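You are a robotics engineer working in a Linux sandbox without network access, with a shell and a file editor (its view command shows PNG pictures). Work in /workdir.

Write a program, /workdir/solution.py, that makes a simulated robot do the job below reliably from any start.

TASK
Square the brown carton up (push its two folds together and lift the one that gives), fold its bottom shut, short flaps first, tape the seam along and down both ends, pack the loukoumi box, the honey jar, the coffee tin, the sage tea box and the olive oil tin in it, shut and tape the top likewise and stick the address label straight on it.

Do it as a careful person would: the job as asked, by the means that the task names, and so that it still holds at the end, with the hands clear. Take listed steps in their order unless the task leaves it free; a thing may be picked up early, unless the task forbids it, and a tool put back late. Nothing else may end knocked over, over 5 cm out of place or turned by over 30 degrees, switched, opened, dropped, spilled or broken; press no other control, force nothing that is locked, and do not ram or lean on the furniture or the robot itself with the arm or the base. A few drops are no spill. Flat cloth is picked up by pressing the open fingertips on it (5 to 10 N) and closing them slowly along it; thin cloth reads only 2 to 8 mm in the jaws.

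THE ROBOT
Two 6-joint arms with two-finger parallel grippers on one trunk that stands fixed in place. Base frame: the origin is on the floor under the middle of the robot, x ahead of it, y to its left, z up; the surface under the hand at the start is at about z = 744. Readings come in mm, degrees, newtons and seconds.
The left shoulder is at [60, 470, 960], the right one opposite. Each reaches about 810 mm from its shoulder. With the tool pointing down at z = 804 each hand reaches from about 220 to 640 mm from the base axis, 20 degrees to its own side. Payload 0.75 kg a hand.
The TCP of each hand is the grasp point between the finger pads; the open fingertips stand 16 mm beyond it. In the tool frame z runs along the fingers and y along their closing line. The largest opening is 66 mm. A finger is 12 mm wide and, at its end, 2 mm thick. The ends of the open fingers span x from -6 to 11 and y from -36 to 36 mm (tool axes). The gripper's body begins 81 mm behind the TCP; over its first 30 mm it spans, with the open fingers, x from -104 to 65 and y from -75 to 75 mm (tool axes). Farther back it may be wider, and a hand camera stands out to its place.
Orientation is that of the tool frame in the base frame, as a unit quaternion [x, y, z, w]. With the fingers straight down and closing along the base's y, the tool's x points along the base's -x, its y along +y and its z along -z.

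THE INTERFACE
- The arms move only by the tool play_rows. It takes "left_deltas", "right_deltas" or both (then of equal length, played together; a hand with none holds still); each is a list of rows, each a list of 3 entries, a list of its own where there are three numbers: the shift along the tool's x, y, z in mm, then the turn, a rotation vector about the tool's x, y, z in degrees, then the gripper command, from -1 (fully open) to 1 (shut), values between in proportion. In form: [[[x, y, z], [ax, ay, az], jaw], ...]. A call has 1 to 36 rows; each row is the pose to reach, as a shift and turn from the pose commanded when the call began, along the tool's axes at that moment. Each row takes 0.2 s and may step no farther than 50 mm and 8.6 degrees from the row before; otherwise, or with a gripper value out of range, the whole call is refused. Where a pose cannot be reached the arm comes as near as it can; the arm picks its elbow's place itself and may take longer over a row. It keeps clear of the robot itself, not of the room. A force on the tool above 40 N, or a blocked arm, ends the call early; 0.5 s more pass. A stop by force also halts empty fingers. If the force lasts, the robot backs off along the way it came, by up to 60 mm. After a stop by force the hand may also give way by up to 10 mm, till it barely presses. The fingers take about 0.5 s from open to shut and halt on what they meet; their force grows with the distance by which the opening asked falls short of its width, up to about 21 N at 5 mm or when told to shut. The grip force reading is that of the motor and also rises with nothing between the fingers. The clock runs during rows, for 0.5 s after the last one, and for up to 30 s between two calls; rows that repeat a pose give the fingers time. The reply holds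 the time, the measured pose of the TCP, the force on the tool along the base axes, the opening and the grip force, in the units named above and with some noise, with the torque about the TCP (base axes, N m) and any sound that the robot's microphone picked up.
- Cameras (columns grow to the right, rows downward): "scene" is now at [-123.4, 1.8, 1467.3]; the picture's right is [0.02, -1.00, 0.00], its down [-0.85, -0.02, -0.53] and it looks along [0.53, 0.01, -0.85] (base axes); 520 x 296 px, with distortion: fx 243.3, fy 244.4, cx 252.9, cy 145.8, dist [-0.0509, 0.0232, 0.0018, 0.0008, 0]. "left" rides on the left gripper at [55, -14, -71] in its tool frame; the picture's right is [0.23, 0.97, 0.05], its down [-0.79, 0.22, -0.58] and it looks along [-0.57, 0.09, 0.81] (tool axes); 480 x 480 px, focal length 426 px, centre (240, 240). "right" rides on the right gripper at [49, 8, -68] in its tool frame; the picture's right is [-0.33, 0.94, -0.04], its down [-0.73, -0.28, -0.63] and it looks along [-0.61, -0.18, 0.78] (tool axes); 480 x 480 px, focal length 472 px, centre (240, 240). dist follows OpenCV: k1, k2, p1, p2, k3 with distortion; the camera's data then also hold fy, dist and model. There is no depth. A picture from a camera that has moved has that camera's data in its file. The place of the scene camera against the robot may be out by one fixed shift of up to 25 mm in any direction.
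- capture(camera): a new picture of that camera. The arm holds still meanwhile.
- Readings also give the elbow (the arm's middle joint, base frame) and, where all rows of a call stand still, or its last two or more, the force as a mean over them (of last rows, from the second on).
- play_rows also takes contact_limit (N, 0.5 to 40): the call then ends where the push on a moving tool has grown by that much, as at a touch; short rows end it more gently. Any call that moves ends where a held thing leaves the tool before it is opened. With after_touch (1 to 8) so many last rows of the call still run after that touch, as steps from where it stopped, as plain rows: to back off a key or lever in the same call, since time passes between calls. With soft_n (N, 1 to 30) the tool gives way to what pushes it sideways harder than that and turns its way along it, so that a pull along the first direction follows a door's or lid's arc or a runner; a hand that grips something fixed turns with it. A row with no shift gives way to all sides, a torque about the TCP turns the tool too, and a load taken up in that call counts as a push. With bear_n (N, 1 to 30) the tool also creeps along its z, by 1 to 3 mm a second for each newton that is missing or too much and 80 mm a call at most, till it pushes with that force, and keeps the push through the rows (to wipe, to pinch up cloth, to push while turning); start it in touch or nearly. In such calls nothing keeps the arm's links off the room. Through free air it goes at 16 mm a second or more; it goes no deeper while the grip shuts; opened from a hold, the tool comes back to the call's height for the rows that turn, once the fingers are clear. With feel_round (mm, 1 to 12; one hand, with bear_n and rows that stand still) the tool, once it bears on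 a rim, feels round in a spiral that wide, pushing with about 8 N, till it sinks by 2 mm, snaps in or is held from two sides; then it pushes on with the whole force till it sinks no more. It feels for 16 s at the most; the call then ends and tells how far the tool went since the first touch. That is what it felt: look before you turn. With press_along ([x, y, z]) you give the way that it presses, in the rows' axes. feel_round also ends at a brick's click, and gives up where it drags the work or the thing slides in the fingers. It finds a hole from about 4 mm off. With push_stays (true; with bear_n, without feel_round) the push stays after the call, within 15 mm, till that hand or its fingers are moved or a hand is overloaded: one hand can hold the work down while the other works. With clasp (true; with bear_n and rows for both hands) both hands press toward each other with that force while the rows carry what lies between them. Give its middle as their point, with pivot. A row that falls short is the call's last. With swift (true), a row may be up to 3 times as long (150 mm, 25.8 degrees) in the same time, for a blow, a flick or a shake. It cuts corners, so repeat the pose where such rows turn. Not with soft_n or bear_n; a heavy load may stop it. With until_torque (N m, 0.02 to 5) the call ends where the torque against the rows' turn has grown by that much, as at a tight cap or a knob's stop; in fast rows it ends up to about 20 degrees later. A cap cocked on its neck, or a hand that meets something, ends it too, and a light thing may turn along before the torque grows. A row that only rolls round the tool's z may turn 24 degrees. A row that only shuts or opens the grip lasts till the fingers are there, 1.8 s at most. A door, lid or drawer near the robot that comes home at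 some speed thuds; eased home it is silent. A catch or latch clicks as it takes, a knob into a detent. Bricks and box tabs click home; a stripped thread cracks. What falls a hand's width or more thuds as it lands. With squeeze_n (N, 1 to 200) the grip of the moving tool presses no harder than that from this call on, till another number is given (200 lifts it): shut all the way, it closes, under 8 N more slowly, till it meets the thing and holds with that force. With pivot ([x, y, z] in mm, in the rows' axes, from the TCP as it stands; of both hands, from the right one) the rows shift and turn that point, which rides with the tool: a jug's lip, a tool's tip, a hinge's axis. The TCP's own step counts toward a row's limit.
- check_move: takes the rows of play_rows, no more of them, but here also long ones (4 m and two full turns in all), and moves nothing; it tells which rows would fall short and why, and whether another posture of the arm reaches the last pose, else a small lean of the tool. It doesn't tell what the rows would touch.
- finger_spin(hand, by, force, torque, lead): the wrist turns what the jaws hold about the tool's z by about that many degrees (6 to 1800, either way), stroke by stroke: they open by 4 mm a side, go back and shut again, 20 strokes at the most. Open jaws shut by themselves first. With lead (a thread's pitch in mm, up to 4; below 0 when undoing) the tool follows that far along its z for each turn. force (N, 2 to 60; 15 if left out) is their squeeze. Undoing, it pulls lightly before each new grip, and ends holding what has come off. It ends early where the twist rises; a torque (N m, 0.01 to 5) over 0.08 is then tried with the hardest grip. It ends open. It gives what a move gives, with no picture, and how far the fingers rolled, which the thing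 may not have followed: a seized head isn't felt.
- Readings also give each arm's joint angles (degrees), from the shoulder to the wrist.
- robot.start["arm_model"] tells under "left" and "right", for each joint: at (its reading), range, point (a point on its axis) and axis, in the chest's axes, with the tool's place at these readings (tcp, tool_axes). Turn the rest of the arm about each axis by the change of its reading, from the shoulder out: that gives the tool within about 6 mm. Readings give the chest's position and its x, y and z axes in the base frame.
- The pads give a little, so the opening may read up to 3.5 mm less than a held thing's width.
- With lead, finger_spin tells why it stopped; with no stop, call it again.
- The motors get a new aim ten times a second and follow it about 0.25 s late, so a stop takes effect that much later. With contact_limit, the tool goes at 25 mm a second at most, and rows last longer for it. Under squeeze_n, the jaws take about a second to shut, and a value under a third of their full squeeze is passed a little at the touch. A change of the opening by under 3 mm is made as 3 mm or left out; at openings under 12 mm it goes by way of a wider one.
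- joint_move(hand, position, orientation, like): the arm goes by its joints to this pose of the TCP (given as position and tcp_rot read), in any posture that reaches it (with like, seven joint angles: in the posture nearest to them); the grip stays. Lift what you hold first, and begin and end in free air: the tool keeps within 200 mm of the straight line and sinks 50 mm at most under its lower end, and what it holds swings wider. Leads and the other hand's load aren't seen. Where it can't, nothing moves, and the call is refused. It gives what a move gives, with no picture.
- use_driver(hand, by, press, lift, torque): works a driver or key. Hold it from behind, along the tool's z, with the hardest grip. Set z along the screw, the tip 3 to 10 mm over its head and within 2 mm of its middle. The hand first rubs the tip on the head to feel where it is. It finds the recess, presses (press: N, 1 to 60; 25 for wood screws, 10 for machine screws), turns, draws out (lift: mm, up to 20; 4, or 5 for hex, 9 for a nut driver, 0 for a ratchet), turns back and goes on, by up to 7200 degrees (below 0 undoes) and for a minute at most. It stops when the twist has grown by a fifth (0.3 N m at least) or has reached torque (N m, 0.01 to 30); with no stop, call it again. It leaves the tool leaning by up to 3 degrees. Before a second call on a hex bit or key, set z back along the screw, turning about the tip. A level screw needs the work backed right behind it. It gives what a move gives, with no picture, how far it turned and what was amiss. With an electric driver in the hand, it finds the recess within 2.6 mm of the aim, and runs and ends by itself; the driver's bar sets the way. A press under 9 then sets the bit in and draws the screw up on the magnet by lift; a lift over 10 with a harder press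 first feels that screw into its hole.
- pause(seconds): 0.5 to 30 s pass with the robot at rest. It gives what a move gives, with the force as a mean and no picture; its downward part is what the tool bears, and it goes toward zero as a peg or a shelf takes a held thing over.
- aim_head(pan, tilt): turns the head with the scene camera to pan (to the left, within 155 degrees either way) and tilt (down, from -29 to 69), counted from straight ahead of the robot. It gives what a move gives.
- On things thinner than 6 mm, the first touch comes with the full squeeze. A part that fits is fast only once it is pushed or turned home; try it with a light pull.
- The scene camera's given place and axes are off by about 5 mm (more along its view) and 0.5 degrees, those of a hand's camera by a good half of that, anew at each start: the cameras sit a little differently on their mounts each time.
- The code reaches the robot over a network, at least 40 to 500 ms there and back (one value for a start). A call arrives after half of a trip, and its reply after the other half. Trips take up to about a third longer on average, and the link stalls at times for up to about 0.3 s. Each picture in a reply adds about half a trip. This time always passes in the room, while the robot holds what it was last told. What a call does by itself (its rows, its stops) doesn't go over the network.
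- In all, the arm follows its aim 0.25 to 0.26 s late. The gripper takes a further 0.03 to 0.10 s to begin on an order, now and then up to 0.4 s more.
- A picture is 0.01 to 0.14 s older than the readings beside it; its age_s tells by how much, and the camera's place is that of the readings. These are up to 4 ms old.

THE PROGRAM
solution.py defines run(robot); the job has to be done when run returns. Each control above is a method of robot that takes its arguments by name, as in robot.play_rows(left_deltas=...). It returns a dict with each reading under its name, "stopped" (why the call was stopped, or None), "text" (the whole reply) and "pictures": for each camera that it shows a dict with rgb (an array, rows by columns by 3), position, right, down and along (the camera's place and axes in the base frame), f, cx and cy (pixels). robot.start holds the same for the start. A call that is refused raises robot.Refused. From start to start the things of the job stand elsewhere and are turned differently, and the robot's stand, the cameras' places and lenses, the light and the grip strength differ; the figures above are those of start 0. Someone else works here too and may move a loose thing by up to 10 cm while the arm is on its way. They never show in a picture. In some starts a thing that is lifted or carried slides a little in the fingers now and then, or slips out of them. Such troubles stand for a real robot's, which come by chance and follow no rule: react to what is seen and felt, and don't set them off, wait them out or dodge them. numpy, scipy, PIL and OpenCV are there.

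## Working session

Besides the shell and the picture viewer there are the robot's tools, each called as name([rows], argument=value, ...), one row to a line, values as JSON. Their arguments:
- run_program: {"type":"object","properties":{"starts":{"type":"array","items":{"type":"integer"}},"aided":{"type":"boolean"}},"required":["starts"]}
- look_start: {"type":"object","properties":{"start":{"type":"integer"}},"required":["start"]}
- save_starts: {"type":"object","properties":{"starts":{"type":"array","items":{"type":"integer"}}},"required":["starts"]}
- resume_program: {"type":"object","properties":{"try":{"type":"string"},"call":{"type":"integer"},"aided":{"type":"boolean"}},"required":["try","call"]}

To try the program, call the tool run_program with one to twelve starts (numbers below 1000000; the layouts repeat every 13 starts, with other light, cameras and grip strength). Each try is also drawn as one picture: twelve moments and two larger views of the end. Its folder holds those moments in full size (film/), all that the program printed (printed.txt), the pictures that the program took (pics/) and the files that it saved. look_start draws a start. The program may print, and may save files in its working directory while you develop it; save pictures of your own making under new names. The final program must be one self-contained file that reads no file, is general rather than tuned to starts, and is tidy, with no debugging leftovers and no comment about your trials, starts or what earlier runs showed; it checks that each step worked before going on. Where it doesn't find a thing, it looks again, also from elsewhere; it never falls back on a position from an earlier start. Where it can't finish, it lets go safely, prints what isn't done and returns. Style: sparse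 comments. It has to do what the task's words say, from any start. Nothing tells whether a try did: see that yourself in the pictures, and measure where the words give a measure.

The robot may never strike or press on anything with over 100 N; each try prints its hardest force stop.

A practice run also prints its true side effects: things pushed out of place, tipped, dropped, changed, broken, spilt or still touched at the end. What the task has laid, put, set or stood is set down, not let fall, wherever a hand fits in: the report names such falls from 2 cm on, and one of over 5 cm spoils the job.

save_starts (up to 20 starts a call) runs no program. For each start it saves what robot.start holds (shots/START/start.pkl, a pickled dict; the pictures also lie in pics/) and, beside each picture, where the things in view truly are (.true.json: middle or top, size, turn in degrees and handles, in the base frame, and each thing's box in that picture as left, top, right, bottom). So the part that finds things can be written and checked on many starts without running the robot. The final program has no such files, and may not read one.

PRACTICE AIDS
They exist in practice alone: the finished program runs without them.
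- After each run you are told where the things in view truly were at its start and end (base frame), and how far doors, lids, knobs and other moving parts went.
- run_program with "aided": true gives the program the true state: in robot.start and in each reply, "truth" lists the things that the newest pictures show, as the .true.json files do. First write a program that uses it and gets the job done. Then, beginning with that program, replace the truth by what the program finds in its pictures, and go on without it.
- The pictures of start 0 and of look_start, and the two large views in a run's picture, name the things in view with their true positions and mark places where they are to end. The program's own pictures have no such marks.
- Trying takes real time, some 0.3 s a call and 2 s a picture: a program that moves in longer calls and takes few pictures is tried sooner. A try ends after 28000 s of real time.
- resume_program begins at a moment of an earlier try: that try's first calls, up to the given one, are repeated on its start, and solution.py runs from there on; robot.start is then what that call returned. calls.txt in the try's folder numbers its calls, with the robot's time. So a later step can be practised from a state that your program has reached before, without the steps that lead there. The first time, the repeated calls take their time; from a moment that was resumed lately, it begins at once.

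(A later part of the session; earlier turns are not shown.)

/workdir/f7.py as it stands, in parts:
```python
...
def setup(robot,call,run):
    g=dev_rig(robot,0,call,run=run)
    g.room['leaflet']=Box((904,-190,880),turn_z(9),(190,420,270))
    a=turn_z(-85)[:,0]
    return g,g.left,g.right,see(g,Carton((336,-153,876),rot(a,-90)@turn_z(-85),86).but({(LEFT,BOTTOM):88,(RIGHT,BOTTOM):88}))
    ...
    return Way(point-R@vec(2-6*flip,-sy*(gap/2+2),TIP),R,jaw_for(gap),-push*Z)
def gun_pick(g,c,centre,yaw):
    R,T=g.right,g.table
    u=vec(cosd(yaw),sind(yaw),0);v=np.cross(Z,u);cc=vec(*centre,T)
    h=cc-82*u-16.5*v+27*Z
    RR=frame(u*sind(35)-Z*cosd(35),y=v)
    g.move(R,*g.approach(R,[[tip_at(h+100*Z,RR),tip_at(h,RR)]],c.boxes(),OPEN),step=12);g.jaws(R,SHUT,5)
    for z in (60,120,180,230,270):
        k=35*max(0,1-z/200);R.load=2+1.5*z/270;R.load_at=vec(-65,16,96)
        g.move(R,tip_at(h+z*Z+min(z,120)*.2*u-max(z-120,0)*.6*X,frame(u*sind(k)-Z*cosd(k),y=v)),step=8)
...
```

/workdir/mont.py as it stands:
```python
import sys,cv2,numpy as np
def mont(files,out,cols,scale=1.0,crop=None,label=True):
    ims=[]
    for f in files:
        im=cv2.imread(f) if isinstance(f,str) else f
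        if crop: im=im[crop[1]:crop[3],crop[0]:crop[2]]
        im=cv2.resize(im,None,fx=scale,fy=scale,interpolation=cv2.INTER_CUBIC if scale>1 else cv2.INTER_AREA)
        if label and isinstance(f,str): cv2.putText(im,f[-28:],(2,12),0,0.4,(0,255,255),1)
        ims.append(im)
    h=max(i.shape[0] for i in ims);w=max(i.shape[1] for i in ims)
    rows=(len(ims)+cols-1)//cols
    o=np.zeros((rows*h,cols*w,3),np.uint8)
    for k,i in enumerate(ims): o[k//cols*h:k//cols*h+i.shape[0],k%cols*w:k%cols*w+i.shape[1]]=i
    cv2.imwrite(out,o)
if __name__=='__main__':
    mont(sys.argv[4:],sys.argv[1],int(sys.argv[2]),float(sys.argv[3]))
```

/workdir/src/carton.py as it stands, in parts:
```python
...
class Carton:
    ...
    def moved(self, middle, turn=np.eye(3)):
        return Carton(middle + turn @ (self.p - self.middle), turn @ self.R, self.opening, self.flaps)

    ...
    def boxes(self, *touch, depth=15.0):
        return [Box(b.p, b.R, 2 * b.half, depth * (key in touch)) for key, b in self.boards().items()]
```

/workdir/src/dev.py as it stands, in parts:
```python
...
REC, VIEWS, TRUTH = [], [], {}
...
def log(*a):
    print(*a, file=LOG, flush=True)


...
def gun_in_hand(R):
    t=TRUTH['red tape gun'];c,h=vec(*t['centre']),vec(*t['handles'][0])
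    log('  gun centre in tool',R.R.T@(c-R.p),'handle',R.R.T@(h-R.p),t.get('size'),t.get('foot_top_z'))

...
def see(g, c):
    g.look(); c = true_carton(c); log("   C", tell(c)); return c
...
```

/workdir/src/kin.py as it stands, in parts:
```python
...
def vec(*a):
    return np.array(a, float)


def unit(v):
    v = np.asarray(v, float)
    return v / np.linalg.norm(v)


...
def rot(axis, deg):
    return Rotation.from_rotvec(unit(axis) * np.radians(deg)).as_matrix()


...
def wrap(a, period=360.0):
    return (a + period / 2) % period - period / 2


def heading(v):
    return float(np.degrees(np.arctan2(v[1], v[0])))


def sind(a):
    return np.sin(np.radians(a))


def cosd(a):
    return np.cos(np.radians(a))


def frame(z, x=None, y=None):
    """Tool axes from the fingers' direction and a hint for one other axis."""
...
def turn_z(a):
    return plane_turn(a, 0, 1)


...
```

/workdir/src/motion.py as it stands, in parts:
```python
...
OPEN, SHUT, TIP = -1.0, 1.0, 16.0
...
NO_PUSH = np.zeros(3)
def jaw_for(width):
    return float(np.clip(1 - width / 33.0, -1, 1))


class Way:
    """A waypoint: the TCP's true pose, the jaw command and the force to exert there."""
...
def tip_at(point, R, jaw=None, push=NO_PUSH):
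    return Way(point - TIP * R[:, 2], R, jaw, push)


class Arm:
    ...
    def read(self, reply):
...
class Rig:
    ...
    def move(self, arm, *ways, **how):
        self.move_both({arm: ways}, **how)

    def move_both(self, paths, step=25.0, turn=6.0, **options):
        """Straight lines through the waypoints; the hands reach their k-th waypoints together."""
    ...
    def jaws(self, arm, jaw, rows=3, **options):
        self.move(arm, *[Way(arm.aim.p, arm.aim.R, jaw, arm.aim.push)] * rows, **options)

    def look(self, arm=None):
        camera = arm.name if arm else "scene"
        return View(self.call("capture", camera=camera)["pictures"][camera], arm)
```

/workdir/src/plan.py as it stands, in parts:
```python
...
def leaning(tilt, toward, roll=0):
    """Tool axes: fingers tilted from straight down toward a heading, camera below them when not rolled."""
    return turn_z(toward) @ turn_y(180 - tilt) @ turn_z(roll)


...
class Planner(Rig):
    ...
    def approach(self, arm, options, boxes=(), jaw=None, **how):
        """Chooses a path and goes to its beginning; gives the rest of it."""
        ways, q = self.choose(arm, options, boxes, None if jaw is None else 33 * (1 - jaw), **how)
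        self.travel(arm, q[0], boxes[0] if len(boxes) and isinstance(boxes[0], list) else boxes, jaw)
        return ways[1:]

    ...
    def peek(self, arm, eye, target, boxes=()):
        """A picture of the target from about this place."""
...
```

View /workdir/v/a.png

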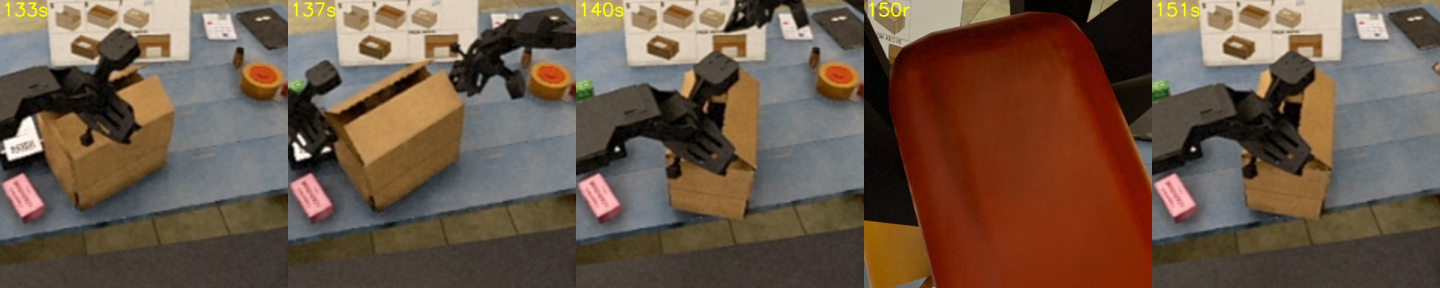

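```bash
cd /workdir && ls -lt v | head -40; grep -l "ortho" t*.py; grep -l "gun_in_hand(R)$" runs/*/solution.py | head
```

```text
total 3948
-rw-r--r-- 1 agent agent  589375 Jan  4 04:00 a.png
-rw-r--r-- 1 agent agent 2593017 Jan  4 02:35 b.png
-rw-r--r-- 1 agent agent  855208 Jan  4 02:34 c.png
runs/017_start1/solution.py
runs/018_start1/solution.py
runs/019_start1/solution.py
runs/020_start1/solution.py
```

```bash
cd /workdir && cat > e8.py <<'E'
def main(robot):
    g,L,R,c=setup(robot,150,42);T=g.table
    g.peek(L,vec(290,-130,1060),vec(460,-480,880),c.boxes())
    u=vec(-.437,0,.9);G=np.column_stack([u,Y,np.cross(u,Y)]);rol=vec(-97,-33,216)
    v=turn_z(120)[:,0];M=np.column_stack([-Z,v,np.cross(-Z,v)]);M=rot(M[:,2],9)@M
    p=vec(470,-500,T+12)
    W=lambda G,rol,z,jaw=None,push=0: Way(p+z*Z-M@G.T@rol,M@G.T,jaw,-push*Z)
    g.move(R,W(G,rol,25),step=10);g.look(L);gun_in_hand(R)
    R.load=0
    g.move(R,W(G,rol,0,None,2),step=5);g.look(L);gun_in_hand(R)
    g.move(R,W(G,rol,0));g.jaws(R,jaw_for(28));g.look(L);gun_in_hand(R)
    G2=np.column_stack([Z,Y,-X]);rol2=vec(2,-34.5,220)
    g.move(R,W(G2,rol2,0),turn=4);g.look(L);gun_in_hand(R)
    g.jaws(R,SHUT,5);R.load,R.load_at=3.5,vec(-5,16,113)
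    g.move(R,W(G2,rol2,60),step=8);g.look(L);gun_in_hand(R);g.look(R);g.look()
E
./mk f7.py e8.py && python3 dry.py 42 150; grep -e chose -e ' C ' /tmp/dry/log.txt
```

```text
dry ok
   C mid [ 412. -161.  876.] yaw -17 up [0.0, -1.0, -0.0] open 88 B[52, 89, 53, 89] T[0, 0, 0, 0]
   chose l of 270 score -9.3 gap 42.9 tilt 89 toward -44 [ 78.  44.  59.  72. -36. 133.] 0.0s
```

resume_program(try="042_start0", call=150, aided=true)

```text
start 0: the program ran to its end; ended at 297 s after 18 calls; force stops 0; side effects: parcel gun is still touched; picture: runs/043_start0/film.png
truly, at the start (base frame, mm): loukoumi box middle [358.0, 102.0, 761.0], turned 27.0 degrees; brown carton inside top [418.0, -147.0, 828.0], turned -81.0 degrees; honey jar middle [561.0, 271.0, 775.0], turned -93.0 degrees; coffee tin middle [426.0, 236.0, 782.0], turned 5.0 degrees; sage tea box middle [335.0, 230.0, 779.0], turned -167.0 degrees; olive oil tin middle [671.0, 144.0, 782.0], turned -80.0 degrees; address label middle [486.0, 102.0, 819.0], turned -76.0 degrees; brown carton left bottom flap middle [370.0, -115.0, 753.0], turned to 0.0 degrees (shut 90.0, open 0.0); brown carton front bottom flap middle [372.0, -155.0, 746.0], turned to 0.0 degrees (shut 90.0, open 0.0); label feeder middle [511.0, 108.0, 782.0], turned -76.0 degrees; brown carton left wall middle [456.0, -101.0, 753.0], turned to 2.0 degrees (shut 90.0, open 0.0); brown carton back bottom flap middle [398.0, -313.0, 756.0], turned to 0.0 degrees (shut 90.0, open 0.0); brown carton left top flap middle [542.0, -87.0, 753.0], turned to 0.0 degrees (shut 90.0, open 0.0); brown carton back wall middle [488.0, -298.0, 756.0], turned to 178.0 degrees (shut 90.0, open 0.0); brown carton front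 top flap middle [552.0, -126.0, 746.0], turned to 0.0 degrees (shut 90.0, open 0.0); brown carton back top flap middle [578.0, -284.0, 756.0], turned to 0.0 degrees (shut 90.0, open 0.0)
truly, at the end (base frame, mm): loukoumi box middle [358.0, 102.0, 761.0], turned 27.0 degrees; honey jar middle [561.0, 271.0, 775.0], turned -93.0 degrees; coffee tin middle [426.0, 236.0, 782.0], turned 5.0 degrees; sage tea box middle [335.0, 230.0, 779.0], turned -167.0 degrees; olive oil tin middle [671.0, 144.0, 782.0], turned -80.0 degrees; address label middle [486.0, 102.0, 819.0], turned -76.0 degrees; red tape gun middle [451.0, -483.0, 945.0], turned 50.0 degrees; brown carton front bottom flap middle [394.0, -207.0, 952.0], turned to 51.9 degrees (shut 90.0, open 0.0); brown carton left bottom flap middle [333.0, -139.0, 923.0], turned to 88.8 degrees (shut 90.0, open 0.0); brown carton back bottom flap middle [429.0, -114.0, 951.0], turned to 52.8 degrees (shut 90.0, open 0.0); brown carton left wall middle [295.0, -126.0, 876.0], turned to 87.6 degrees (shut 90.0, open 0.0); brown carton right bottom flap middle [490.0, -182.0, 923.0], turned to 88.8 degrees (shut 90.0, open 0.0); brown carton left top flap middle [295.0, -126.0, 788.0], turned to 0.0 degrees (shut 90.0, open 0.0)
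truly, parts that move: brown carton left bottom flap turns from 90 (shut) to 0 (open) degrees: 0 at the start, 0 to 88.8 on the way, 88.8 at the end; brown carton front bottom flap turns from 90 (shut) to 0 (open) degrees: 0 at the start, 0 to 52 on the way, 51.9 at the end; brown carton left wall turns from 90 (shut) to 0 (open) degrees: 2 at the start, 2 to 87.6 on the way, 87.6 at the end; brown carton back bottom flap turns from 90 (shut) to 0 (open) degrees: 0 at the start, 0 to 52.9 on the way, 52.8 at the end; brown carton left top flap turns from 90 (shut) to 0 (open) degrees: 0 at the start, 0 to 0 on the way, 0 at the end; brown carton back wall turns from 90 (shut) to 0 (open) degrees: 178 at the start, 178 to 178 on the way, 178 at the end; brown carton front top flap turns from 90 (shut) to 0 (open) degrees: 0 at the start, -0.4 to 0.2 on the way, 0.2 at the end; brown carton back top flap turns from 90 (shut) to 0 (open) degrees: 0 at the start, 0 to 0 on the way, 0 at the end
```

```bash
cd /workdir && ./lq; python3 sheet.py last lrs 152 999 4 0.8
```

```text
 C mid [412 -161 876] yaw -17  open 88 B[52, 89, 53, 89] T[0, 0, 0, 0]
152 l p [251 -242 1088] e [0.6 1.4 0.5]  F [1 -2 2] w 65.7
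153 l p [319 -201 1063] e [0.1 1.3 0.5]  F [1 3 2] w 65.7
155 r p [478 -500 1022] e [-0.3 0.2 2.1]  F [-11 -1 -7] w 21.7
 gun centre in tool [-33.6 19.3 88.5] handle [7.7 2.8 4.4] [771.0, 1093.0]
157 r p [478 -499 994] e [-0 1 -0.8]  F [5 -1 6] w 21.7
 gun centre in tool [-34 19.1 88.4] handle [7 2.6 4.1] [742.0, 1065.0]
159 r p [478 -499 994] e [-0.1 1 -0.8]  F [10 -0 7] w 21.7
160 r p [477 -498 994] e [-0.9 1.9 -0.8]  F [-1 -0 1] w 28.5
 gun centre in tool [-38.3 1.2 92.2] handle [4.5 1.6 7.3] [740.0, 1052.0]
162 r p [471 -501 990] e [-0.9 -1.7 10.8]  F [6 -1 10] w 30.4
 gun centre in tool [13.5 -4.1 96.7] handle [17 0.1 2.3] [732.0, 1053.0]
164 r p [471 -501 990] e [-0.5 -2.2 11.2]  F [4 -2 10] w 29.6
165 r p [470 -500 1042] e [-2.1 -0.4 3.4]  F [0 0 -10] w 23.6
 gun centre in tool [8.6 7.9 99.6] handle [18.3 1.2 5.2] [787.0, 1103.0]
8
```

View /workdir/v/a.png

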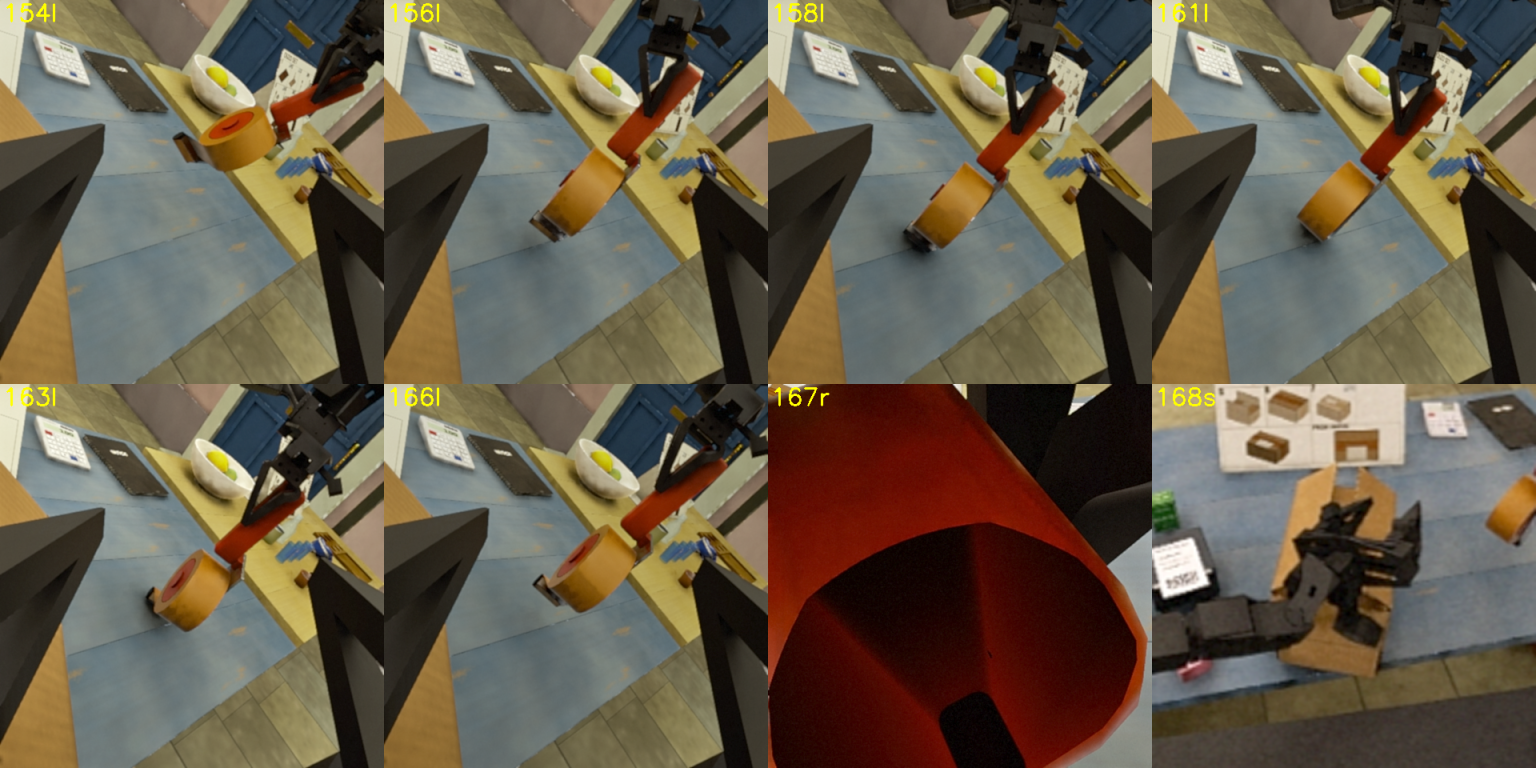

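```bash
cd /workdir && python3 - <<'E'
s=open('f7.py').read()
s=s[:s.index('def gun_pick')]+'''def gun_pick(g,c,centre,yaw,spy=None):
    R,T=g.right,g.table
    u=vec(cosd(yaw),sind(yaw),0);v=np.cross(Z,u);h=vec(*centre,T)-92*u-16.5*v
    RR=lambda k:frame(u*sind(k)-Z*cosd(k),y=v)
    g.move(R,*g.approach(R,[[Way(h+110*Z,RR(45)),Way(h+29*Z,RR(45))]],c.boxes(),OPEN),step=12);g.jaws(R,SHUT,5)
    if spy: spy()
    R.load,R.load_at=2,vec(-40,16,40)
    g.move(R,Way(h+185*Z,RR(45)),step=8)
    if spy: spy()
    R.load,R.load_at=3.5,vec(0,16,125)
    g.move(R,Way(h+235*Z-30*X,RR(28)),Way(h+275*Z-90*X,RR(0)),step=12)
    if spy: spy()
GG=np.column_stack([Z,Y,-X]);ROL=vec(0,-34.5,232)
def gun_way(p,d,go,push=NO_PUSH):
    w=np.cross(-Z,-go);M=rot(w,-d)@np.column_stack([-Z,-go,w]);RR=M@GG.T
    return Way(p-RR@ROL,RR,push=push)
'''
open('f7.py','w').write(s)
E
cat > e8.py <<'E'
def main(robot):
    g,L,R,c=setup(robot,139,42);T=g.table
    g.peek(L,vec(290,-130,1060),vec(540,-560,880),c.boxes())
    gun_pick(g,c,(618,-587),40,lambda:(g.look(L),gun_in_hand(R)));g.look(R)
E
./mk f7.py e8.py && python3 dry.py 42 139; grep -e chose -e ' C ' /tmp/dry/log.txt
```

```text
dry ok
   C mid [ 412. -161.  876.] yaw -17 up [0.0, -1.0, -0.0] open 88 B[52, 89, 53, 89] T[0, 0, 0, 0]
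   chose l of 270 score -11.0 gap 43.3 tilt 90 toward -34 [ 80.  51.  44. -96.  46. -48.] 0.0s
   chose r of 1 score -2.9 gap 26.7 tilt 45 toward 40 [ -36.   47.   86.   60.   52. -117.] 0.0s
```

resume_program(try="042_start0", call=139, aided=true)

```text
start 0: the program ran to its end; ended at 276 s after 13 calls; force stops 0; side effects: parcel gun is still touched; picture: runs/044_start0/film.png
truly, at the start (base frame, mm): loukoumi box middle [358.0, 102.0, 761.0], turned 27.0 degrees; brown carton inside top [418.0, -147.0, 828.0], turned -81.0 degrees; honey jar middle [561.0, 271.0, 775.0], turned -93.0 degrees; coffee tin middle [426.0, 236.0, 782.0], turned 5.0 degrees; sage tea box middle [335.0, 230.0, 779.0], turned -167.0 degrees; olive oil tin middle [671.0, 144.0, 782.0], turned -80.0 degrees; address label middle [486.0, 102.0, 819.0], turned -76.0 degrees; brown carton left bottom flap middle [370.0, -115.0, 753.0], turned to 0.0 degrees (shut 90.0, open 0.0); brown carton front bottom flap middle [372.0, -155.0, 746.0], turned to 0.0 degrees (shut 90.0, open 0.0); label feeder middle [511.0, 108.0, 782.0], turned -76.0 degrees; brown carton left wall middle [456.0, -101.0, 753.0], turned to 2.0 degrees (shut 90.0, open 0.0); brown carton back bottom flap middle [398.0, -313.0, 756.0], turned to 0.0 degrees (shut 90.0, open 0.0); brown carton left top flap middle [542.0, -87.0, 753.0], turned to 0.0 degrees (shut 90.0, open 0.0); brown carton back wall middle [488.0, -298.0, 756.0], turned to 178.0 degrees (shut 90.0, open 0.0); brown carton front top flap middle [552.0, -126.0, 746.0], turned to 0.0 degrees (shut 90.0, open 0.0); brown carton back top flap middle [578.0, -284.0, 756.0], turned to 0.0 degrees (shut 90.0, open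 0.0)
truly, at the end (base frame, mm): loukoumi box middle [358.0, 102.0, 761.0], turned 27.0 degrees; honey jar middle [561.0, 271.0, 775.0], turned -93.0 degrees; coffee tin middle [426.0, 236.0, 782.0], turned 5.0 degrees; sage tea box middle [335.0, 230.0, 779.0], turned -167.0 degrees; olive oil tin middle [671.0, 144.0, 782.0], turned -80.0 degrees; address label middle [486.0, 102.0, 819.0], turned -76.0 degrees; red tape gun middle [454.0, -646.0, 924.0], turned -138.0 degrees; brown carton front bottom flap middle [394.0, -207.0, 952.0], turned to 51.9 degrees (shut 90.0, open 0.0); brown carton left bottom flap middle [333.0, -139.0, 923.0], turned to 88.8 degrees (shut 90.0, open 0.0); brown carton back bottom flap middle [429.0, -114.0, 951.0], turned to 52.8 degrees (shut 90.0, open 0.0); brown carton left wall middle [295.0, -126.0, 876.0], turned to 87.6 degrees (shut 90.0, open 0.0); brown carton right bottom flap middle [490.0, -182.0, 923.0], turned to 88.8 degrees (shut 90.0, open 0.0); brown carton left top flap middle [295.0, -126.0, 788.0], turned to 0.0 degrees (shut 90.0, open 0.0)
truly, parts that move: brown carton left bottom flap turns from 90 (shut) to 0 (open) degrees: 0 at the start, 0 to 88.8 on the way, 88.8 at the end; brown carton front bottom flap turns from 90 (shut) to 0 (open) degrees: 0 at the start, 0 to 52 on the way, 51.9 at the end; brown carton left wall turns from 90 (shut) to 0 (open) degrees: 2 at the start, 2 to 87.6 on the way, 87.6 at the end; brown carton back bottom flap turns from 90 (shut) to 0 (open) degrees: 0 at the start, 0 to 52.9 on the way, 52.8 at the end; brown carton left top flap turns from 90 (shut) to 0 (open) degrees: 0 at the start, 0 to 0 on the way, 0 at the end; brown carton back wall turns from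 90 (shut) to 0 (open) degrees: 178 at the start, 178 to 178 on the way, 178 at the end; brown carton front top flap turns from 90 (shut) to 0 (open) degrees: 0 at the start, -0.4 to 0.2 on the way, 0.2 at the end; brown carton back top flap turns from 90 (shut) to 0 (open) degrees: 0 at the start, 0 to 0 on the way, 0 at the end
```

```bash
cd /workdir && ./lq; python3 sheet.py last lr 141 999 4 0.8
```

```text
 C mid [412 -161 876] yaw -17  open 88 B[52, 89, 53, 89] T[0, 0, 0, 0]
141 l p [327 -204 1075] e [-0 0.1 3.4]  F [-2 17 -0] w 65.7
143 r p [566 -643 860] e [-1.1 -0.4 -0.1]  F [3 -2 2] w 65.7
144 r p [557 -659 855] e [-1.1 -0.6 1.3]  F [1 -1 4] w 65.7
145 r p [558 -661 775] e [0.4 -1.9 1.7]  F [-7 5 4] w 65.7
146 r p [559 -662 775] e [1.2 -2.8 1.8]  F [-6 3 3] w 21.7
 gun centre in tool [-64.1 19.8 67.1] handle [1.3 2 1.3] [744.0, 802.0]
148 r p [557 -658 928] e [-1.4 0.8 -1 ]  F [2 -0 -11] w 21.7
 gun centre in tool [-9.4 20.1 96.9] handle [-6.5 1.8 3.6] [739.0, 993.0]
150 r p [467 -659 1020] e [-1.4 -0.2 0.5]  F [2 -2 -10] w 21.7
 gun centre in tool [1.3 18.3 95.5] handle [-7.9 1.3 2.5] [768.0, 1080.0]
5
```

View /workdir/v/a.png

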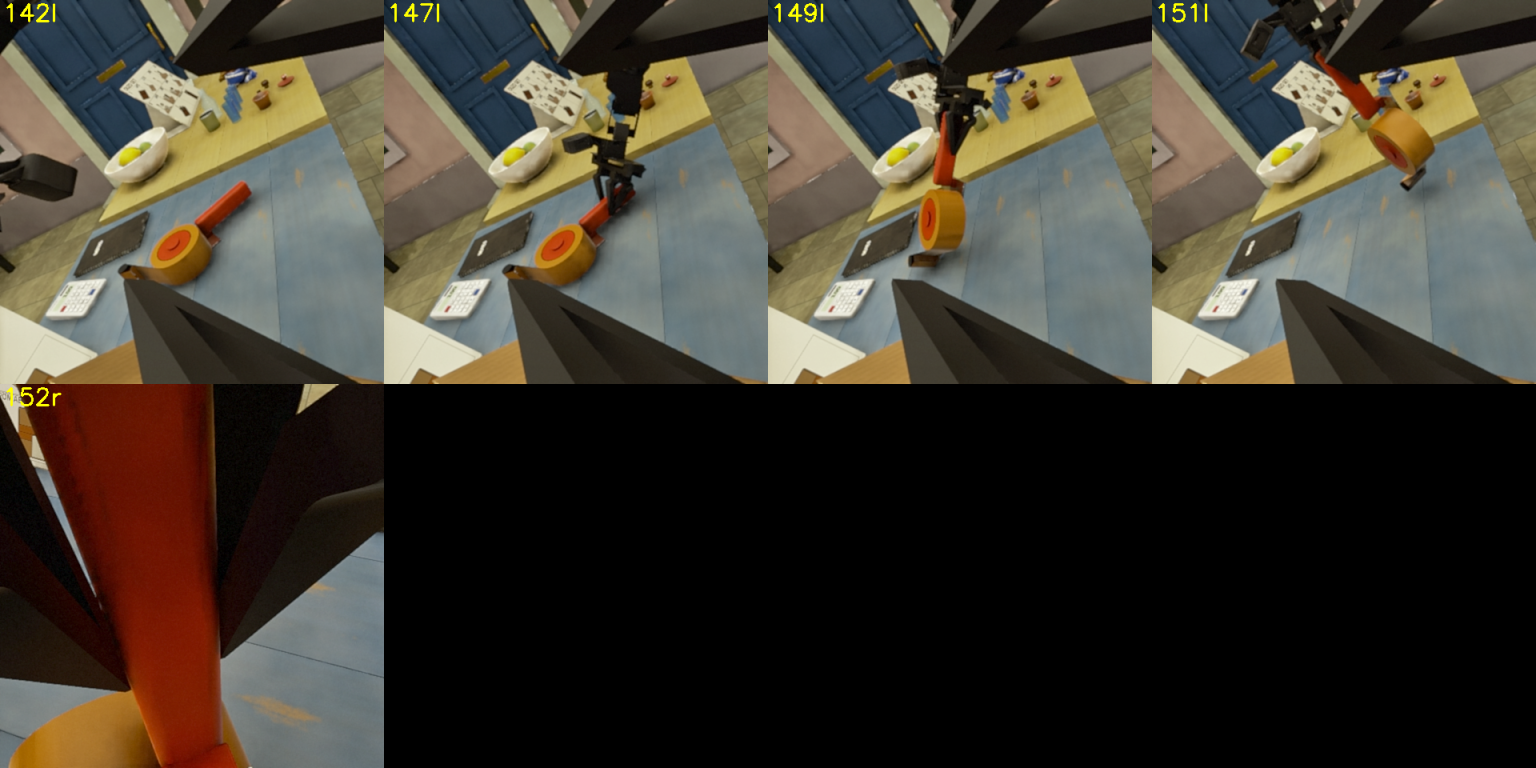

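```bash
cd /workdir && cat >> f7.py <<'E'
def shift_carton(g,c,m1,y1):
    y0=heading(c.R[:,0]);m0=c.middle;m1=vec(*m1,m0[2])
    def W(arm,o,t,out,z,f):
        a=turn_z(y0+t*(y1-y0))[:,0];s=-arm.side
        RR=leaning(o[0],heading(-s*turn_z(y0)[:,0])+o[1],o[2])
        return tip_at(m0+t*(m1-m0)+s*(124+out)*a+(20+z)*Z,RR,SHUT,-s*f*a)
    seq=[(0,40,30,0),(0,10,0,0),(0,0,0,0),(0,0,0,7),(0,0,15,7),(.33,0,15,7),(.66,0,15,7),(1,0,15,7),(1,0,-3,7),(1,0,0,0),(1,25,0,0),(1,40,110,0)]
    ws={h:g.approach(h,[[W(h,(a,b,r),*s) for s in seq] for a in (35,50,60) for b in (-50,-35,-20,0,20) for r in (0,90,180,-90)],[c.boxes()]+[[]]*11,SHUT) for h in g.arms}
    g.move_both(ws,step=8)
    return see(g,c.moved(m1,turn_z(y1-y0)))
E
cat > e8.py <<'E'
def main(robot):
    g,L,R,c=setup(robot,132,40);T=g.table
    c=shift_carton(g,c,(400,-235),-92)
    gun_pick(g,c,(618,-587),40);g.look(R);gun_in_hand(R)
    a,n=c.R[:,0],c.R[:,2];top=c.middle+52.5*Z
    RL=leaning(60,-75,180);pl=top-95*a
    g.move(L,*g.approach(L,[[tip_at(pl+80*Z,RL),tip_at(pl+40*Z,RL),tip_at(pl+3*Z,RL,push=-10*Z)]],[c.boxes(),[],[]],OPEN),step=8)
    see(g,c);g.look(L)
E
./mk f7.py e8.py && python3 dry.py 40 132; grep -e chose -e ' C ' /tmp/dry/log.txt
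```

```text
dry ok
   C mid [442. -92. 876.] yaw -65 up [0.0, -1.0, 0.0] open 88 B[52, 89, 53, 89] T[0, 0, 0, 0]
   chose l of 60 score -1.4 gap 37.2 tilt 35 toward -65 [ 56.  34.  54.   6.  57. -11.] 0.0s
   chose r of 60 score -1.4 gap 34.7 tilt 35 toward 80 [ -9.  -6. 112.  36.  77.  81.] 0.0s
   C mid [ 400. -235.  876.] yaw -92 up [0.0, -1.0, 0.0] open 88 B[52, 89, 53, 89] T[0, 0, 0, 0]
   chose r of 1 score -2.6 gap 26.7 tilt 45 toward 40 [ -36.   47.   86.   60.   52. -117.] 0.0s
   chose l of 1 score -3.9 gap 30.5 tilt 60 toward -75 [ 55.  41.  71.  60.  20. 111.] 0.0s
   C mid [ 400. -235.  876.] yaw -92 up [0.0, -1.0, 0.0] open 88 B[52, 89, 53, 89] T[0, 0, 0, 0]
```

```bash
cd /workdir && cat >> f7.py <<'E'
def gun_fix(R):
    global GG,ROL
    t=TRUTH['red tape gun'];c,h=R.R.T@(vec(*t['centre'])-R.p),R.R.T@(vec(*t['handles'][0])-R.p)
    if os.getcwd()!='/tmp/dry':
        u=unit((c-h)*[1,0,1]);GG=np.column_stack([u,Y,np.cross(u,Y)]);ROL=h+234*u-34.5*Y
    R.push_at=ROL;log('  roller',ROL)
    R.held=[(*(ROL+GG@vec(*p)),r) for p,r in (((0,0,14),14),((0,0,-14),14),((-105,60,0),56),((-45,20,0),30),((-180,34,0),18))]
E
cat >> e8.py <<'E'
    W=lambda s,z,d=-45,f=0,fa=0: gun_way(top+s*a+(12+z)*Z,d,a,-f*Z-fa*a)
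    g.move(R,*g.approach(R,[[W(-50,50),W(-50,5),W(-50,0,f=6)]],[c.boxes(),[],[]],least=-50),step=8);g.look(L);see(g,c);g.look(R);gun_in_hand(R)
    for s in (10,110):
        g.move(R,W(s,0,f=6),step=8);g.look(L);see(g,c);g.look(R);gun_in_hand(R)
E
sed -i 's/g.look(R);gun_in_hand(R)$/g.look(R);gun_in_hand(R)/; s/(618,-587),40);g.look(R);gun_in_hand(R)/(618,-587),40);g.look(R);gun_fix(R)/' e8.py
./mk f7.py e8.py && python3 dry.py 40 132; grep -e chose -e ' C ' /tmp/dry/log.txt | tail -5
```

```text
dry ok
   C mid [ 400. -235.  876.] yaw -92 up [0.0, -1.0, 0.0] open 88 B[52, 89, 53, 89] T[0, 0, 0, 0]
   chose r of 1 score -16.7 gap -0.4 tilt 45 toward 88 [ 1. -5. 94. 45. 89.  3.] 0.0s
   C mid [ 400. -235.  876.] yaw -92 up [0.0, -1.0, 0.0] open 88 B[52, 89, 53, 89] T[0, 0, 0, 0]
   C mid [ 400. -235.  876.] yaw -92 up [0.0, -1.0, 0.0] open 88 B[52, 89, 53, 89] T[0, 0, 0, 0]
   C mid [ 400. -235.  876.] yaw -92 up [0.0, -1.0, 0.0] open 88 B[52, 89, 53, 89] T[0, 0, 0, 0]
```

resume_program(try="040_start0", call=132, aided=true)

```text
start 0: the program ran to its end; ended at 292 s after 30 calls; force stops 0; side effects: gift carton back bottom is still touched; gift carton front bottom is still touched; parcel gun is still touched; picture: runs/045_start0/film.png
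truly, at the start (base frame, mm): loukoumi box middle [358.0, 102.0, 761.0], turned 27.0 degrees; brown carton inside top [418.0, -147.0, 828.0], turned -81.0 degrees; honey jar middle [561.0, 271.0, 775.0], turned -93.0 degrees; coffee tin middle [426.0, 236.0, 782.0], turned 5.0 degrees; sage tea box middle [335.0, 230.0, 779.0], turned -167.0 degrees; olive oil tin middle [671.0, 144.0, 782.0], turned -80.0 degrees; address label middle [486.0, 102.0, 819.0], turned -76.0 degrees; brown carton left bottom flap middle [370.0, -115.0, 753.0], turned to 0.0 degrees (shut 90.0, open 0.0); brown carton front bottom flap middle [372.0, -155.0, 746.0], turned to 0.0 degrees (shut 90.0, open 0.0); label feeder middle [511.0, 108.0, 782.0], turned -76.0 degrees; brown carton left wall middle [456.0, -101.0, 753.0], turned to 2.0 degrees (shut 90.0, open 0.0); brown carton back bottom flap middle [398.0, -313.0, 756.0], turned to 0.0 degrees (shut 90.0, open 0.0); brown carton left top flap middle [542.0, -87.0, 753.0], turned to 0.0 degrees (shut 90.0, open 0.0); brown carton back wall middle [488.0, -298.0, 756.0], turned to 178.0 degrees (shut 90.0, open 0.0); brown carton front top flap middle [552.0, -126.0, 746.0], turned to 0.0 degrees (shut 90.0, open 0.0); brown carton back top flap middle [578.0, -284.0, 756.0], turned to 0.0 degrees (shut 90.0, open 0.0)
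truly, at the end (base frame, mm): brown carton middle [339.0, -227.0, 876.0], turned -91.0 degrees; loukoumi box middle [358.0, 102.0, 761.0], turned 27.0 degrees; brown carton inside top [421.0, -228.0, 920.0], turned -91.0 degrees; honey jar middle [561.0, 271.0, 775.0], turned -93.0 degrees; coffee tin middle [426.0, 236.0, 782.0], turned 5.0 degrees; sage tea box middle [335.0, 230.0, 779.0], turned -167.0 degrees; olive oil tin middle [671.0, 144.0, 782.0], turned -80.0 degrees; address label middle [486.0, 102.0, 819.0], turned -76.0 degrees; brown carton left bottom flap middle [420.0, -150.0, 923.0], turned to 90.0 degrees (shut 90.0, open 0.0); brown carton left wall middle [422.0, -109.0, 876.0], turned to 87.6 degrees (shut 90.0, open 0.0); brown carton front bottom flap middle [380.0, -227.0, 926.0], turned to 90.3 degrees (shut 90.0, open 0.0); red tape gun middle [394.0, -401.0, 1074.0], turned 109.0 degrees; brown carton back bottom flap middle [462.0, -235.0, 926.0], turned to 90.3 degrees (shut 90.0, open 0.0); brown carton left top flap middle [422.0, -109.0, 788.0], turned to -0.0 degrees (shut 90.0, open 0.0); brown carton back wall middle [503.0, -235.0, 876.0], turned to 92.4 degrees (shut 90.0, open 0.0); brown carton right bottom flap middle [421.0, -312.0, 923.0], turned to 90.0 degrees (shut 90.0, open 0.0)
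truly, parts that move: brown carton left bottom flap turns from 90 (shut) to 0 (open) degrees: 0 at the start, 0 to 90 on the way, 90 at the end; brown carton front bottom flap turns from 90 (shut) to 0 (open) degrees: 0 at the start, 0 to 90.3 on the way, 90.3 at the end; brown carton left wall turns from 90 (shut) to 0 (open) degrees: 2 at the start, 2 to 87.6 on the way, 87.6 at the end; brown carton back bottom flap turns from 90 (shut) to 0 (open) degrees: 0 at the start, 0 to 90.3 on the way, 90.3 at the end; brown carton left top flap turns from 90 (shut) to 0 (open) degrees: 0 at the start, 0 to 0 on the way, -0 at the end; brown carton back wall turns from 90 (shut) to 0 (open) degrees: 178 at the start, 92.4 to 178 on the way, 92.4 at the end; brown carton front top flap turns from 90 (shut) to 0 (open) degrees: 0 at the start, -0.4 to 0 on the way, -0 at the end; brown carton back top flap turns from 90 (shut) to 0 (open) degrees: 0 at the start, 0 to 0 on the way, 0 at the end
```

```bash
cd /workdir && ./lq | tail -22; python3 sheet.py last ls 146 999 4 0.8
```

```text
137 r p [391 -408 1018] e [-2.1 0.3 -0.5]  F [0 1 -6] w 0.0
 C mid [421 -231 876] yaw -91  open 88 B[52, 89, 53, 89] T[0, 0, 0, 0]
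139 r p [558 -659 857] e [-0.4 -0.4 2.7]  F [-8 6 2] w 65.7
140 r p [558 -660 774] e [0.1 -1.1 1.2]  F [-8 5 4] w 65.7
141 r p [559 -660 774] e [0.7 -1.4 1.2]  F [-10 6 6] w 21.7
142 r p [557 -659 928] e [-1.3 0 -0.7]  F [2 -1 -11] w 22.0
143 r p [467 -659 1021] e [-1.3 -0.6 1.7]  F [6 -3 -9] w 21.7
 roller [16.7 -33.5 234.3]
145 l p [406 -119 1027] e [-0.7 0.3 1.8]  F [2 -2 5] w 65.7
146 l p [418 -122 1015] e [-0.5 0.6 -0.9]  F [-0 2 3] w 65.7
147 l p [419 -123 938] e [1.3 -0.8 -1.6]  F [-1 1 13] w 65.7
 C mid [421 -231 876] yaw -91  open 88 B[90, 90, 90, 90] T[0, 0, 0, 0]
150 r p [410 -323 1180] e [-0.4 0.6 -0.4]  F [0 0 -1] w 21.7
151 r p [409 -322 1130] e [-1.6 0.9 -0.1]  F [8 -1 8] w 22.0
 C mid [421 -231 876] yaw -91  open 88 B[90, 90, 90, 90] T[0, 0, 0, 0]
 gun centre in tool [25.6 19.3 94.6] handle [-6.2 1.9 6.5] [921.0, 1229.0]
155 r p [410 -383 1127] e [-0.5 0.2 -2.8]  F [-7 2 -4] w 21.7
 C mid [421 -231 876] yaw -91  open 88 B[90, 90, 90, 90] T[0, 0, 0, 0]
 gun centre in tool [25.4 20.6 94.1] handle [-5.8 2.1 5.7] [921.0, 1228.0]
159 r p [408 -483 1128] e [-0.9 0.3 -2.5]  F [-8 4 -4] w 21.7
 C mid [421 -231 876] yaw -91  open 88 B[90, 90, 90, 90] T[0, 0, 0, 0]
 gun centre in tool [25 19.9 93.6] handle [-7.2 1.8 6.2] [921.0, 1228.0]
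8
```

View /workdir/v/a.png

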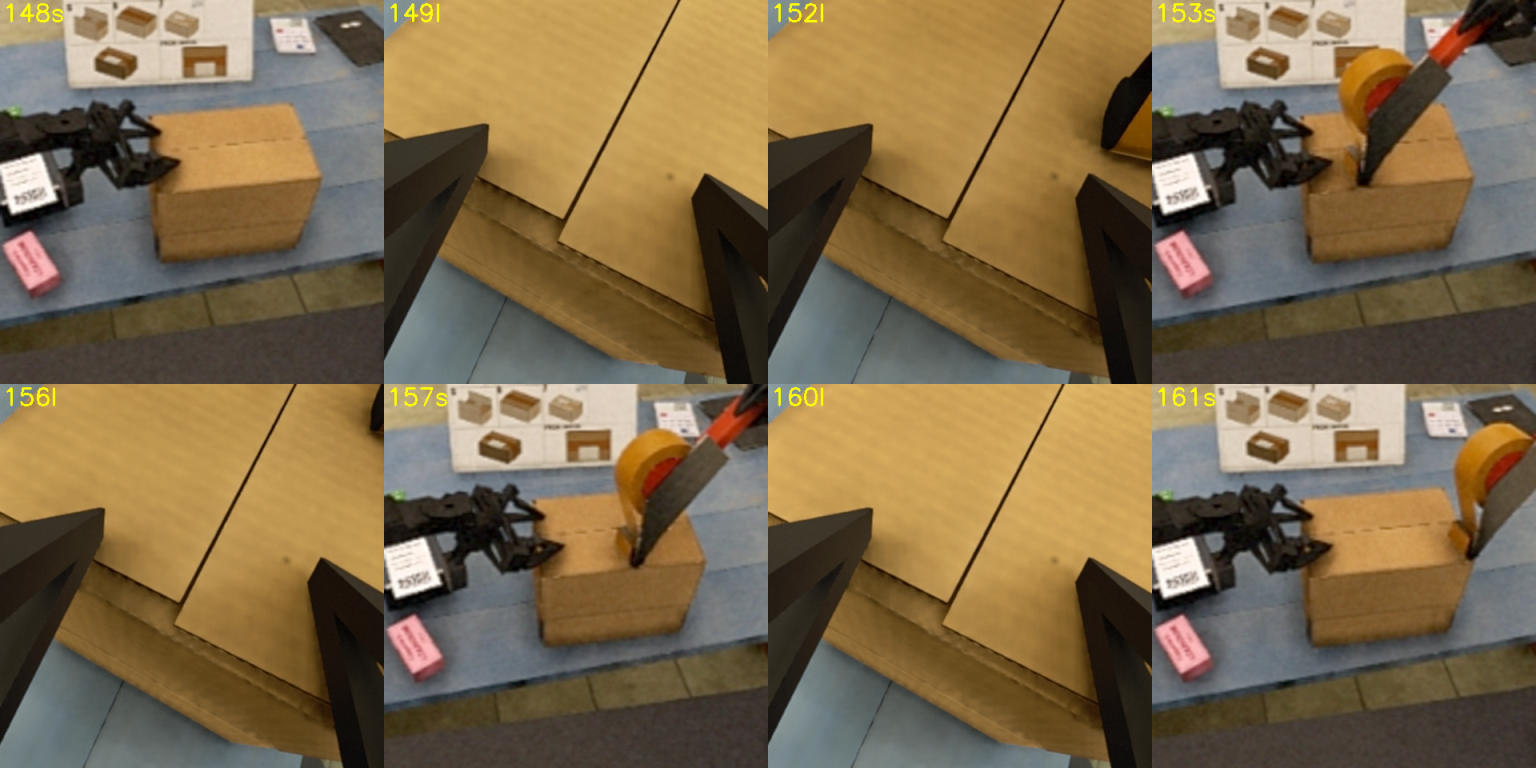

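```bash
cd /workdir && cat >> f7.py <<'E'
def gun_state(R):
    M=R.aim.R@GG;go=np.cross(M[:,2],Z);go=unit(go)
    return R.aim.p+R.aim.R@ROL,-np.degrees(np.arctan2(-M[:,0]@go,-M[2,0])),heading(go)
def gun_go(g,*goals,**k):
    p0,d0,h0=gun_state(g.right);ws=[]
    for p,d,h in goals:
        h=h0+wrap(h-h0)
        ws+=[gun_way(p0+t*(p-p0),d0+t*(d-d0),turn_z(h0+t*(h-h0))[:,0]) for t in (.2,.4,.6,.8,1)];p0,d0,h0=p,d,h
    g.move(g.right,*ws,**k)
E
cat > e8.py <<'E'
def main(robot):
    g,L,R,c=setup(robot,147,45);T=g.table
    g.look(R);gun_fix(R);log(gun_state(R))
    a,n=c.R[:,0],c.R[:,2];top=c.middle+52.5*Z
    gun_go(g,(top+220*a+50*Z,-30,heading(a)),(top-50*a+50*Z,-45,heading(a)),step=20);g.look(R);gun_fix(R)
    W=lambda s,z,d=-45,f=0,fa=0: gun_way(top+s*a+(12+z)*Z,d,a,-f*Z-fa*a)
    g.move(R,W(-50,25),W(-50,5),W(-50,0,f=6),step=8);g.look(L);see(g,c);g.look(R);gun_in_hand(R)
    for s in (10,110):
        g.move(R,W(s,0,f=6),step=8);g.look(L);see(g,c);g.look(R);gun_in_hand(R)
E
./mk f7.py e8.py && python3 dry.py 45 147; grep -e chose -e ' C ' -e array /tmp/dry/log.txt | tail -5
```

```text
[] Traceback (most recent call last):
    main(robot)
    gun_go(g,(top+220*a+50*Z,-30,heading(a)),(top-50*a+50*Z,-45,heading(a)),step=20);g.look(R);gun_fix(R)
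    g.move(g.right,*ws,**k)
    self.move_both({arm: ways}, **how)
    raise Trouble(f"out of the {arm.name} hand's reach")
<run_path>.Trouble: out of the right hand's reach


   C mid [ 421. -231.  876.] yaw -91 up [0.0, -1.0, 0.0] open 88 B[90, 90, 90, 90] T[0, 0, 0, 0]
(array([ 490.3, -685.2,  787. ]), np.float64(-5.2933037055068695e-15), -50.0)
```

```bash
cd /workdir && sed -i 's/gun_go(g,(top+220\*a+50\*Z,-30,heading(a))/gun_go(g,(top+260*a-100*Z,-10,heading(a)),(top+180*a+40*Z,-30,heading(a))/' e8.py && ./mk f7.py e8.py && python3 dry.py 45 147; grep ' r p' /tmp/dry/log.txt | tail -5
```

```text
dry ok
150 r p [ 413. -317. 1182.] e [-7.1  3.9 15.5] [ 1.4 -2.1 -0. ] q [ 2. -1. 80. 47. 95.  6.] F [ 7. -3. -6.] w 0.0
152 r p [ 417. -322. 1133.] e [-3.3 -1.   4.2] [-0.7 -1.3  0.2] q [ 2. -1. 88. 45. 90.  0.] F [ 7. -3. -6.] w 0.0
156 r p [ 420. -383. 1131.] e [ 0.9 -2.6  2.1] [-0.8 -0.7  0.2] q [-8.  0. 87. 45. 97. -7.] F [ 7. -3. -6.] w 0.0
160 r p [ 418. -483. 1131.] e [ 0.1 -2.6  2.5] [-0.9 -0.7  0.2] q [-23.   5.  80.  43. 109. -16.] F [ 7. -3. -6.] w 0.0
```

resume_program(try="045_start0", call=147, aided=true)

```text
start 0: the program ran to its end; ended at 294 s after 16 calls; force stops 0; side effects: gift carton back bottom is still touched; gift carton front bottom is still touched; parcel gun is still touched; picture: runs/046_start0/film.png
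truly, at the start (base frame, mm): loukoumi box middle [358.0, 102.0, 761.0], turned 27.0 degrees; brown carton inside top [418.0, -147.0, 828.0], turned -81.0 degrees; honey jar middle [561.0, 271.0, 775.0], turned -93.0 degrees; coffee tin middle [426.0, 236.0, 782.0], turned 5.0 degrees; sage tea box middle [335.0, 230.0, 779.0], turned -167.0 degrees; olive oil tin middle [671.0, 144.0, 782.0], turned -80.0 degrees; address label middle [486.0, 102.0, 819.0], turned -76.0 degrees; brown carton left bottom flap middle [370.0, -115.0, 753.0], turned to 0.0 degrees (shut 90.0, open 0.0); brown carton front bottom flap middle [372.0, -155.0, 746.0], turned to 0.0 degrees (shut 90.0, open 0.0); label feeder middle [511.0, 108.0, 782.0], turned -76.0 degrees; brown carton left wall middle [456.0, -101.0, 753.0], turned to 2.0 degrees (shut 90.0, open 0.0); brown carton back bottom flap middle [398.0, -313.0, 756.0], turned to 0.0 degrees (shut 90.0, open 0.0); brown carton left top flap middle [542.0, -87.0, 753.0], turned to 0.0 degrees (shut 90.0, open 0.0); brown carton back wall middle [488.0, -298.0, 756.0], turned to 178.0 degrees (shut 90.0, open 0.0); brown carton front top flap middle [552.0, -126.0, 746.0], turned to 0.0 degrees (shut 90.0, open 0.0); brown carton back top flap middle [578.0, -284.0, 756.0], turned to 0.0 degrees (shut 90.0, open 0.0)
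truly, at the end (base frame, mm): brown carton middle [339.0, -227.0, 876.0], turned -91.0 degrees; loukoumi box middle [358.0, 102.0, 761.0], turned 27.0 degrees; brown carton inside top [421.0, -228.0, 920.0], turned -91.0 degrees; honey jar middle [561.0, 271.0, 775.0], turned -93.0 degrees; coffee tin middle [426.0, 236.0, 782.0], turned 5.0 degrees; sage tea box middle [335.0, 230.0, 779.0], turned -167.0 degrees; olive oil tin middle [671.0, 144.0, 782.0], turned -80.0 degrees; address label middle [486.0, 102.0, 819.0], turned -76.0 degrees; brown carton left bottom flap middle [420.0, -150.0, 923.0], turned to 90.0 degrees (shut 90.0, open 0.0); brown carton left wall middle [422.0, -109.0, 876.0], turned to 87.6 degrees (shut 90.0, open 0.0); brown carton front bottom flap middle [380.0, -227.0, 926.0], turned to 90.3 degrees (shut 90.0, open 0.0); red tape gun middle [419.0, -404.0, 1075.0], turned 89.0 degrees; brown carton back bottom flap middle [462.0, -235.0, 926.0], turned to 90.3 degrees (shut 90.0, open 0.0); brown carton left top flap middle [422.0, -109.0, 788.0], turned to -0.0 degrees (shut 90.0, open 0.0); brown carton back wall middle [503.0, -235.0, 876.0], turned to 92.4 degrees (shut 90.0, open 0.0); brown carton right bottom flap middle [421.0, -312.0, 923.0], turned to 90.0 degrees (shut 90.0, open 0.0)
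truly, parts that move: brown carton left bottom flap turns from 90 (shut) to 0 (open) degrees: 0 at the start, 0 to 90 on the way, 90 at the end; brown carton front bottom flap turns from 90 (shut) to 0 (open) degrees: 0 at the start, 0 to 90.3 on the way, 90.3 at the end; brown carton left wall turns from 90 (shut) to 0 (open) degrees: 2 at the start, 2 to 87.6 on the way, 87.6 at the end; brown carton back bottom flap turns from 90 (shut) to 0 (open) degrees: 0 at the start, 0 to 90.3 on the way, 90.3 at the end; brown carton left top flap turns from 90 (shut) to 0 (open) degrees: 0 at the start, 0 to 0 on the way, -0 at the end; brown carton back wall turns from 90 (shut) to 0 (open) degrees: 178 at the start, 92.4 to 178 on the way, 92.4 at the end; brown carton front top flap turns from 90 (shut) to 0 (open) degrees: 0 at the start, -0.4 to 0 on the way, -0 at the end; brown carton back top flap turns from 90 (shut) to 0 (open) degrees: 0 at the start, 0 to 0 on the way, 0 at the end
```

```bash
cd /workdir && ./lq | tail -22; python3 sheet.py last ls 150 999 4 0.8
```

```text
 C mid [421 -231 876] yaw -91  open 88 B[90, 90, 90, 90] T[0, 0, 0, 0]
 roller [14.8 -32.8 235 ]
(array([477.9, -693.5, 784 ]), np.float64(-4.9308884203990006e-15), -50.00000000000001)
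150 r p [410 -324 1168] e [-1.6 -0 -0.4]  F [12 -0 1] w 21.7
 roller [22.1 -32.6 237 ]
152 !! ['heard: rip']
152 r p [413 -327 1132] e [-1.5 -0.6 0 ]  F [4 -1 4] w 21.7
 C mid [421 -231 876] yaw -91  open 88 B[90, 90, 90, 90] T[0, 0, 0, 0]
 gun centre in tool [6.3 18.8 97.1] handle [-4.8 2.3 3.8] [923.0, 1229.0]
156 !! ['heard: rip, rip']
156 r p [413 -386 1129] e [-1 0.3 -2.3]  F [-8 2 -6] w 21.7
 C mid [421 -231 876] yaw -91  open 88 B[90, 90, 90, 90] T[0, 0, 0, 0]
 gun centre in tool [5.3 19.6 96.4] handle [-4.9 1.9 4.3] [923.0, 1227.0]
160 !! ['heard: rip, rip, rip']
160 r p [412 -486 1129] e [-0.9 0.5 -2.7]  F [-8 4 -5] w 21.7
 C mid [421 -231 876] yaw -91  open 88 B[90, 90, 90, 90] T[0, 0, 0, 0]
 gun centre in tool [4.6 19.8 96.2] handle [-5.9 1.9 4.2] [923.0, 1227.0]
6
```

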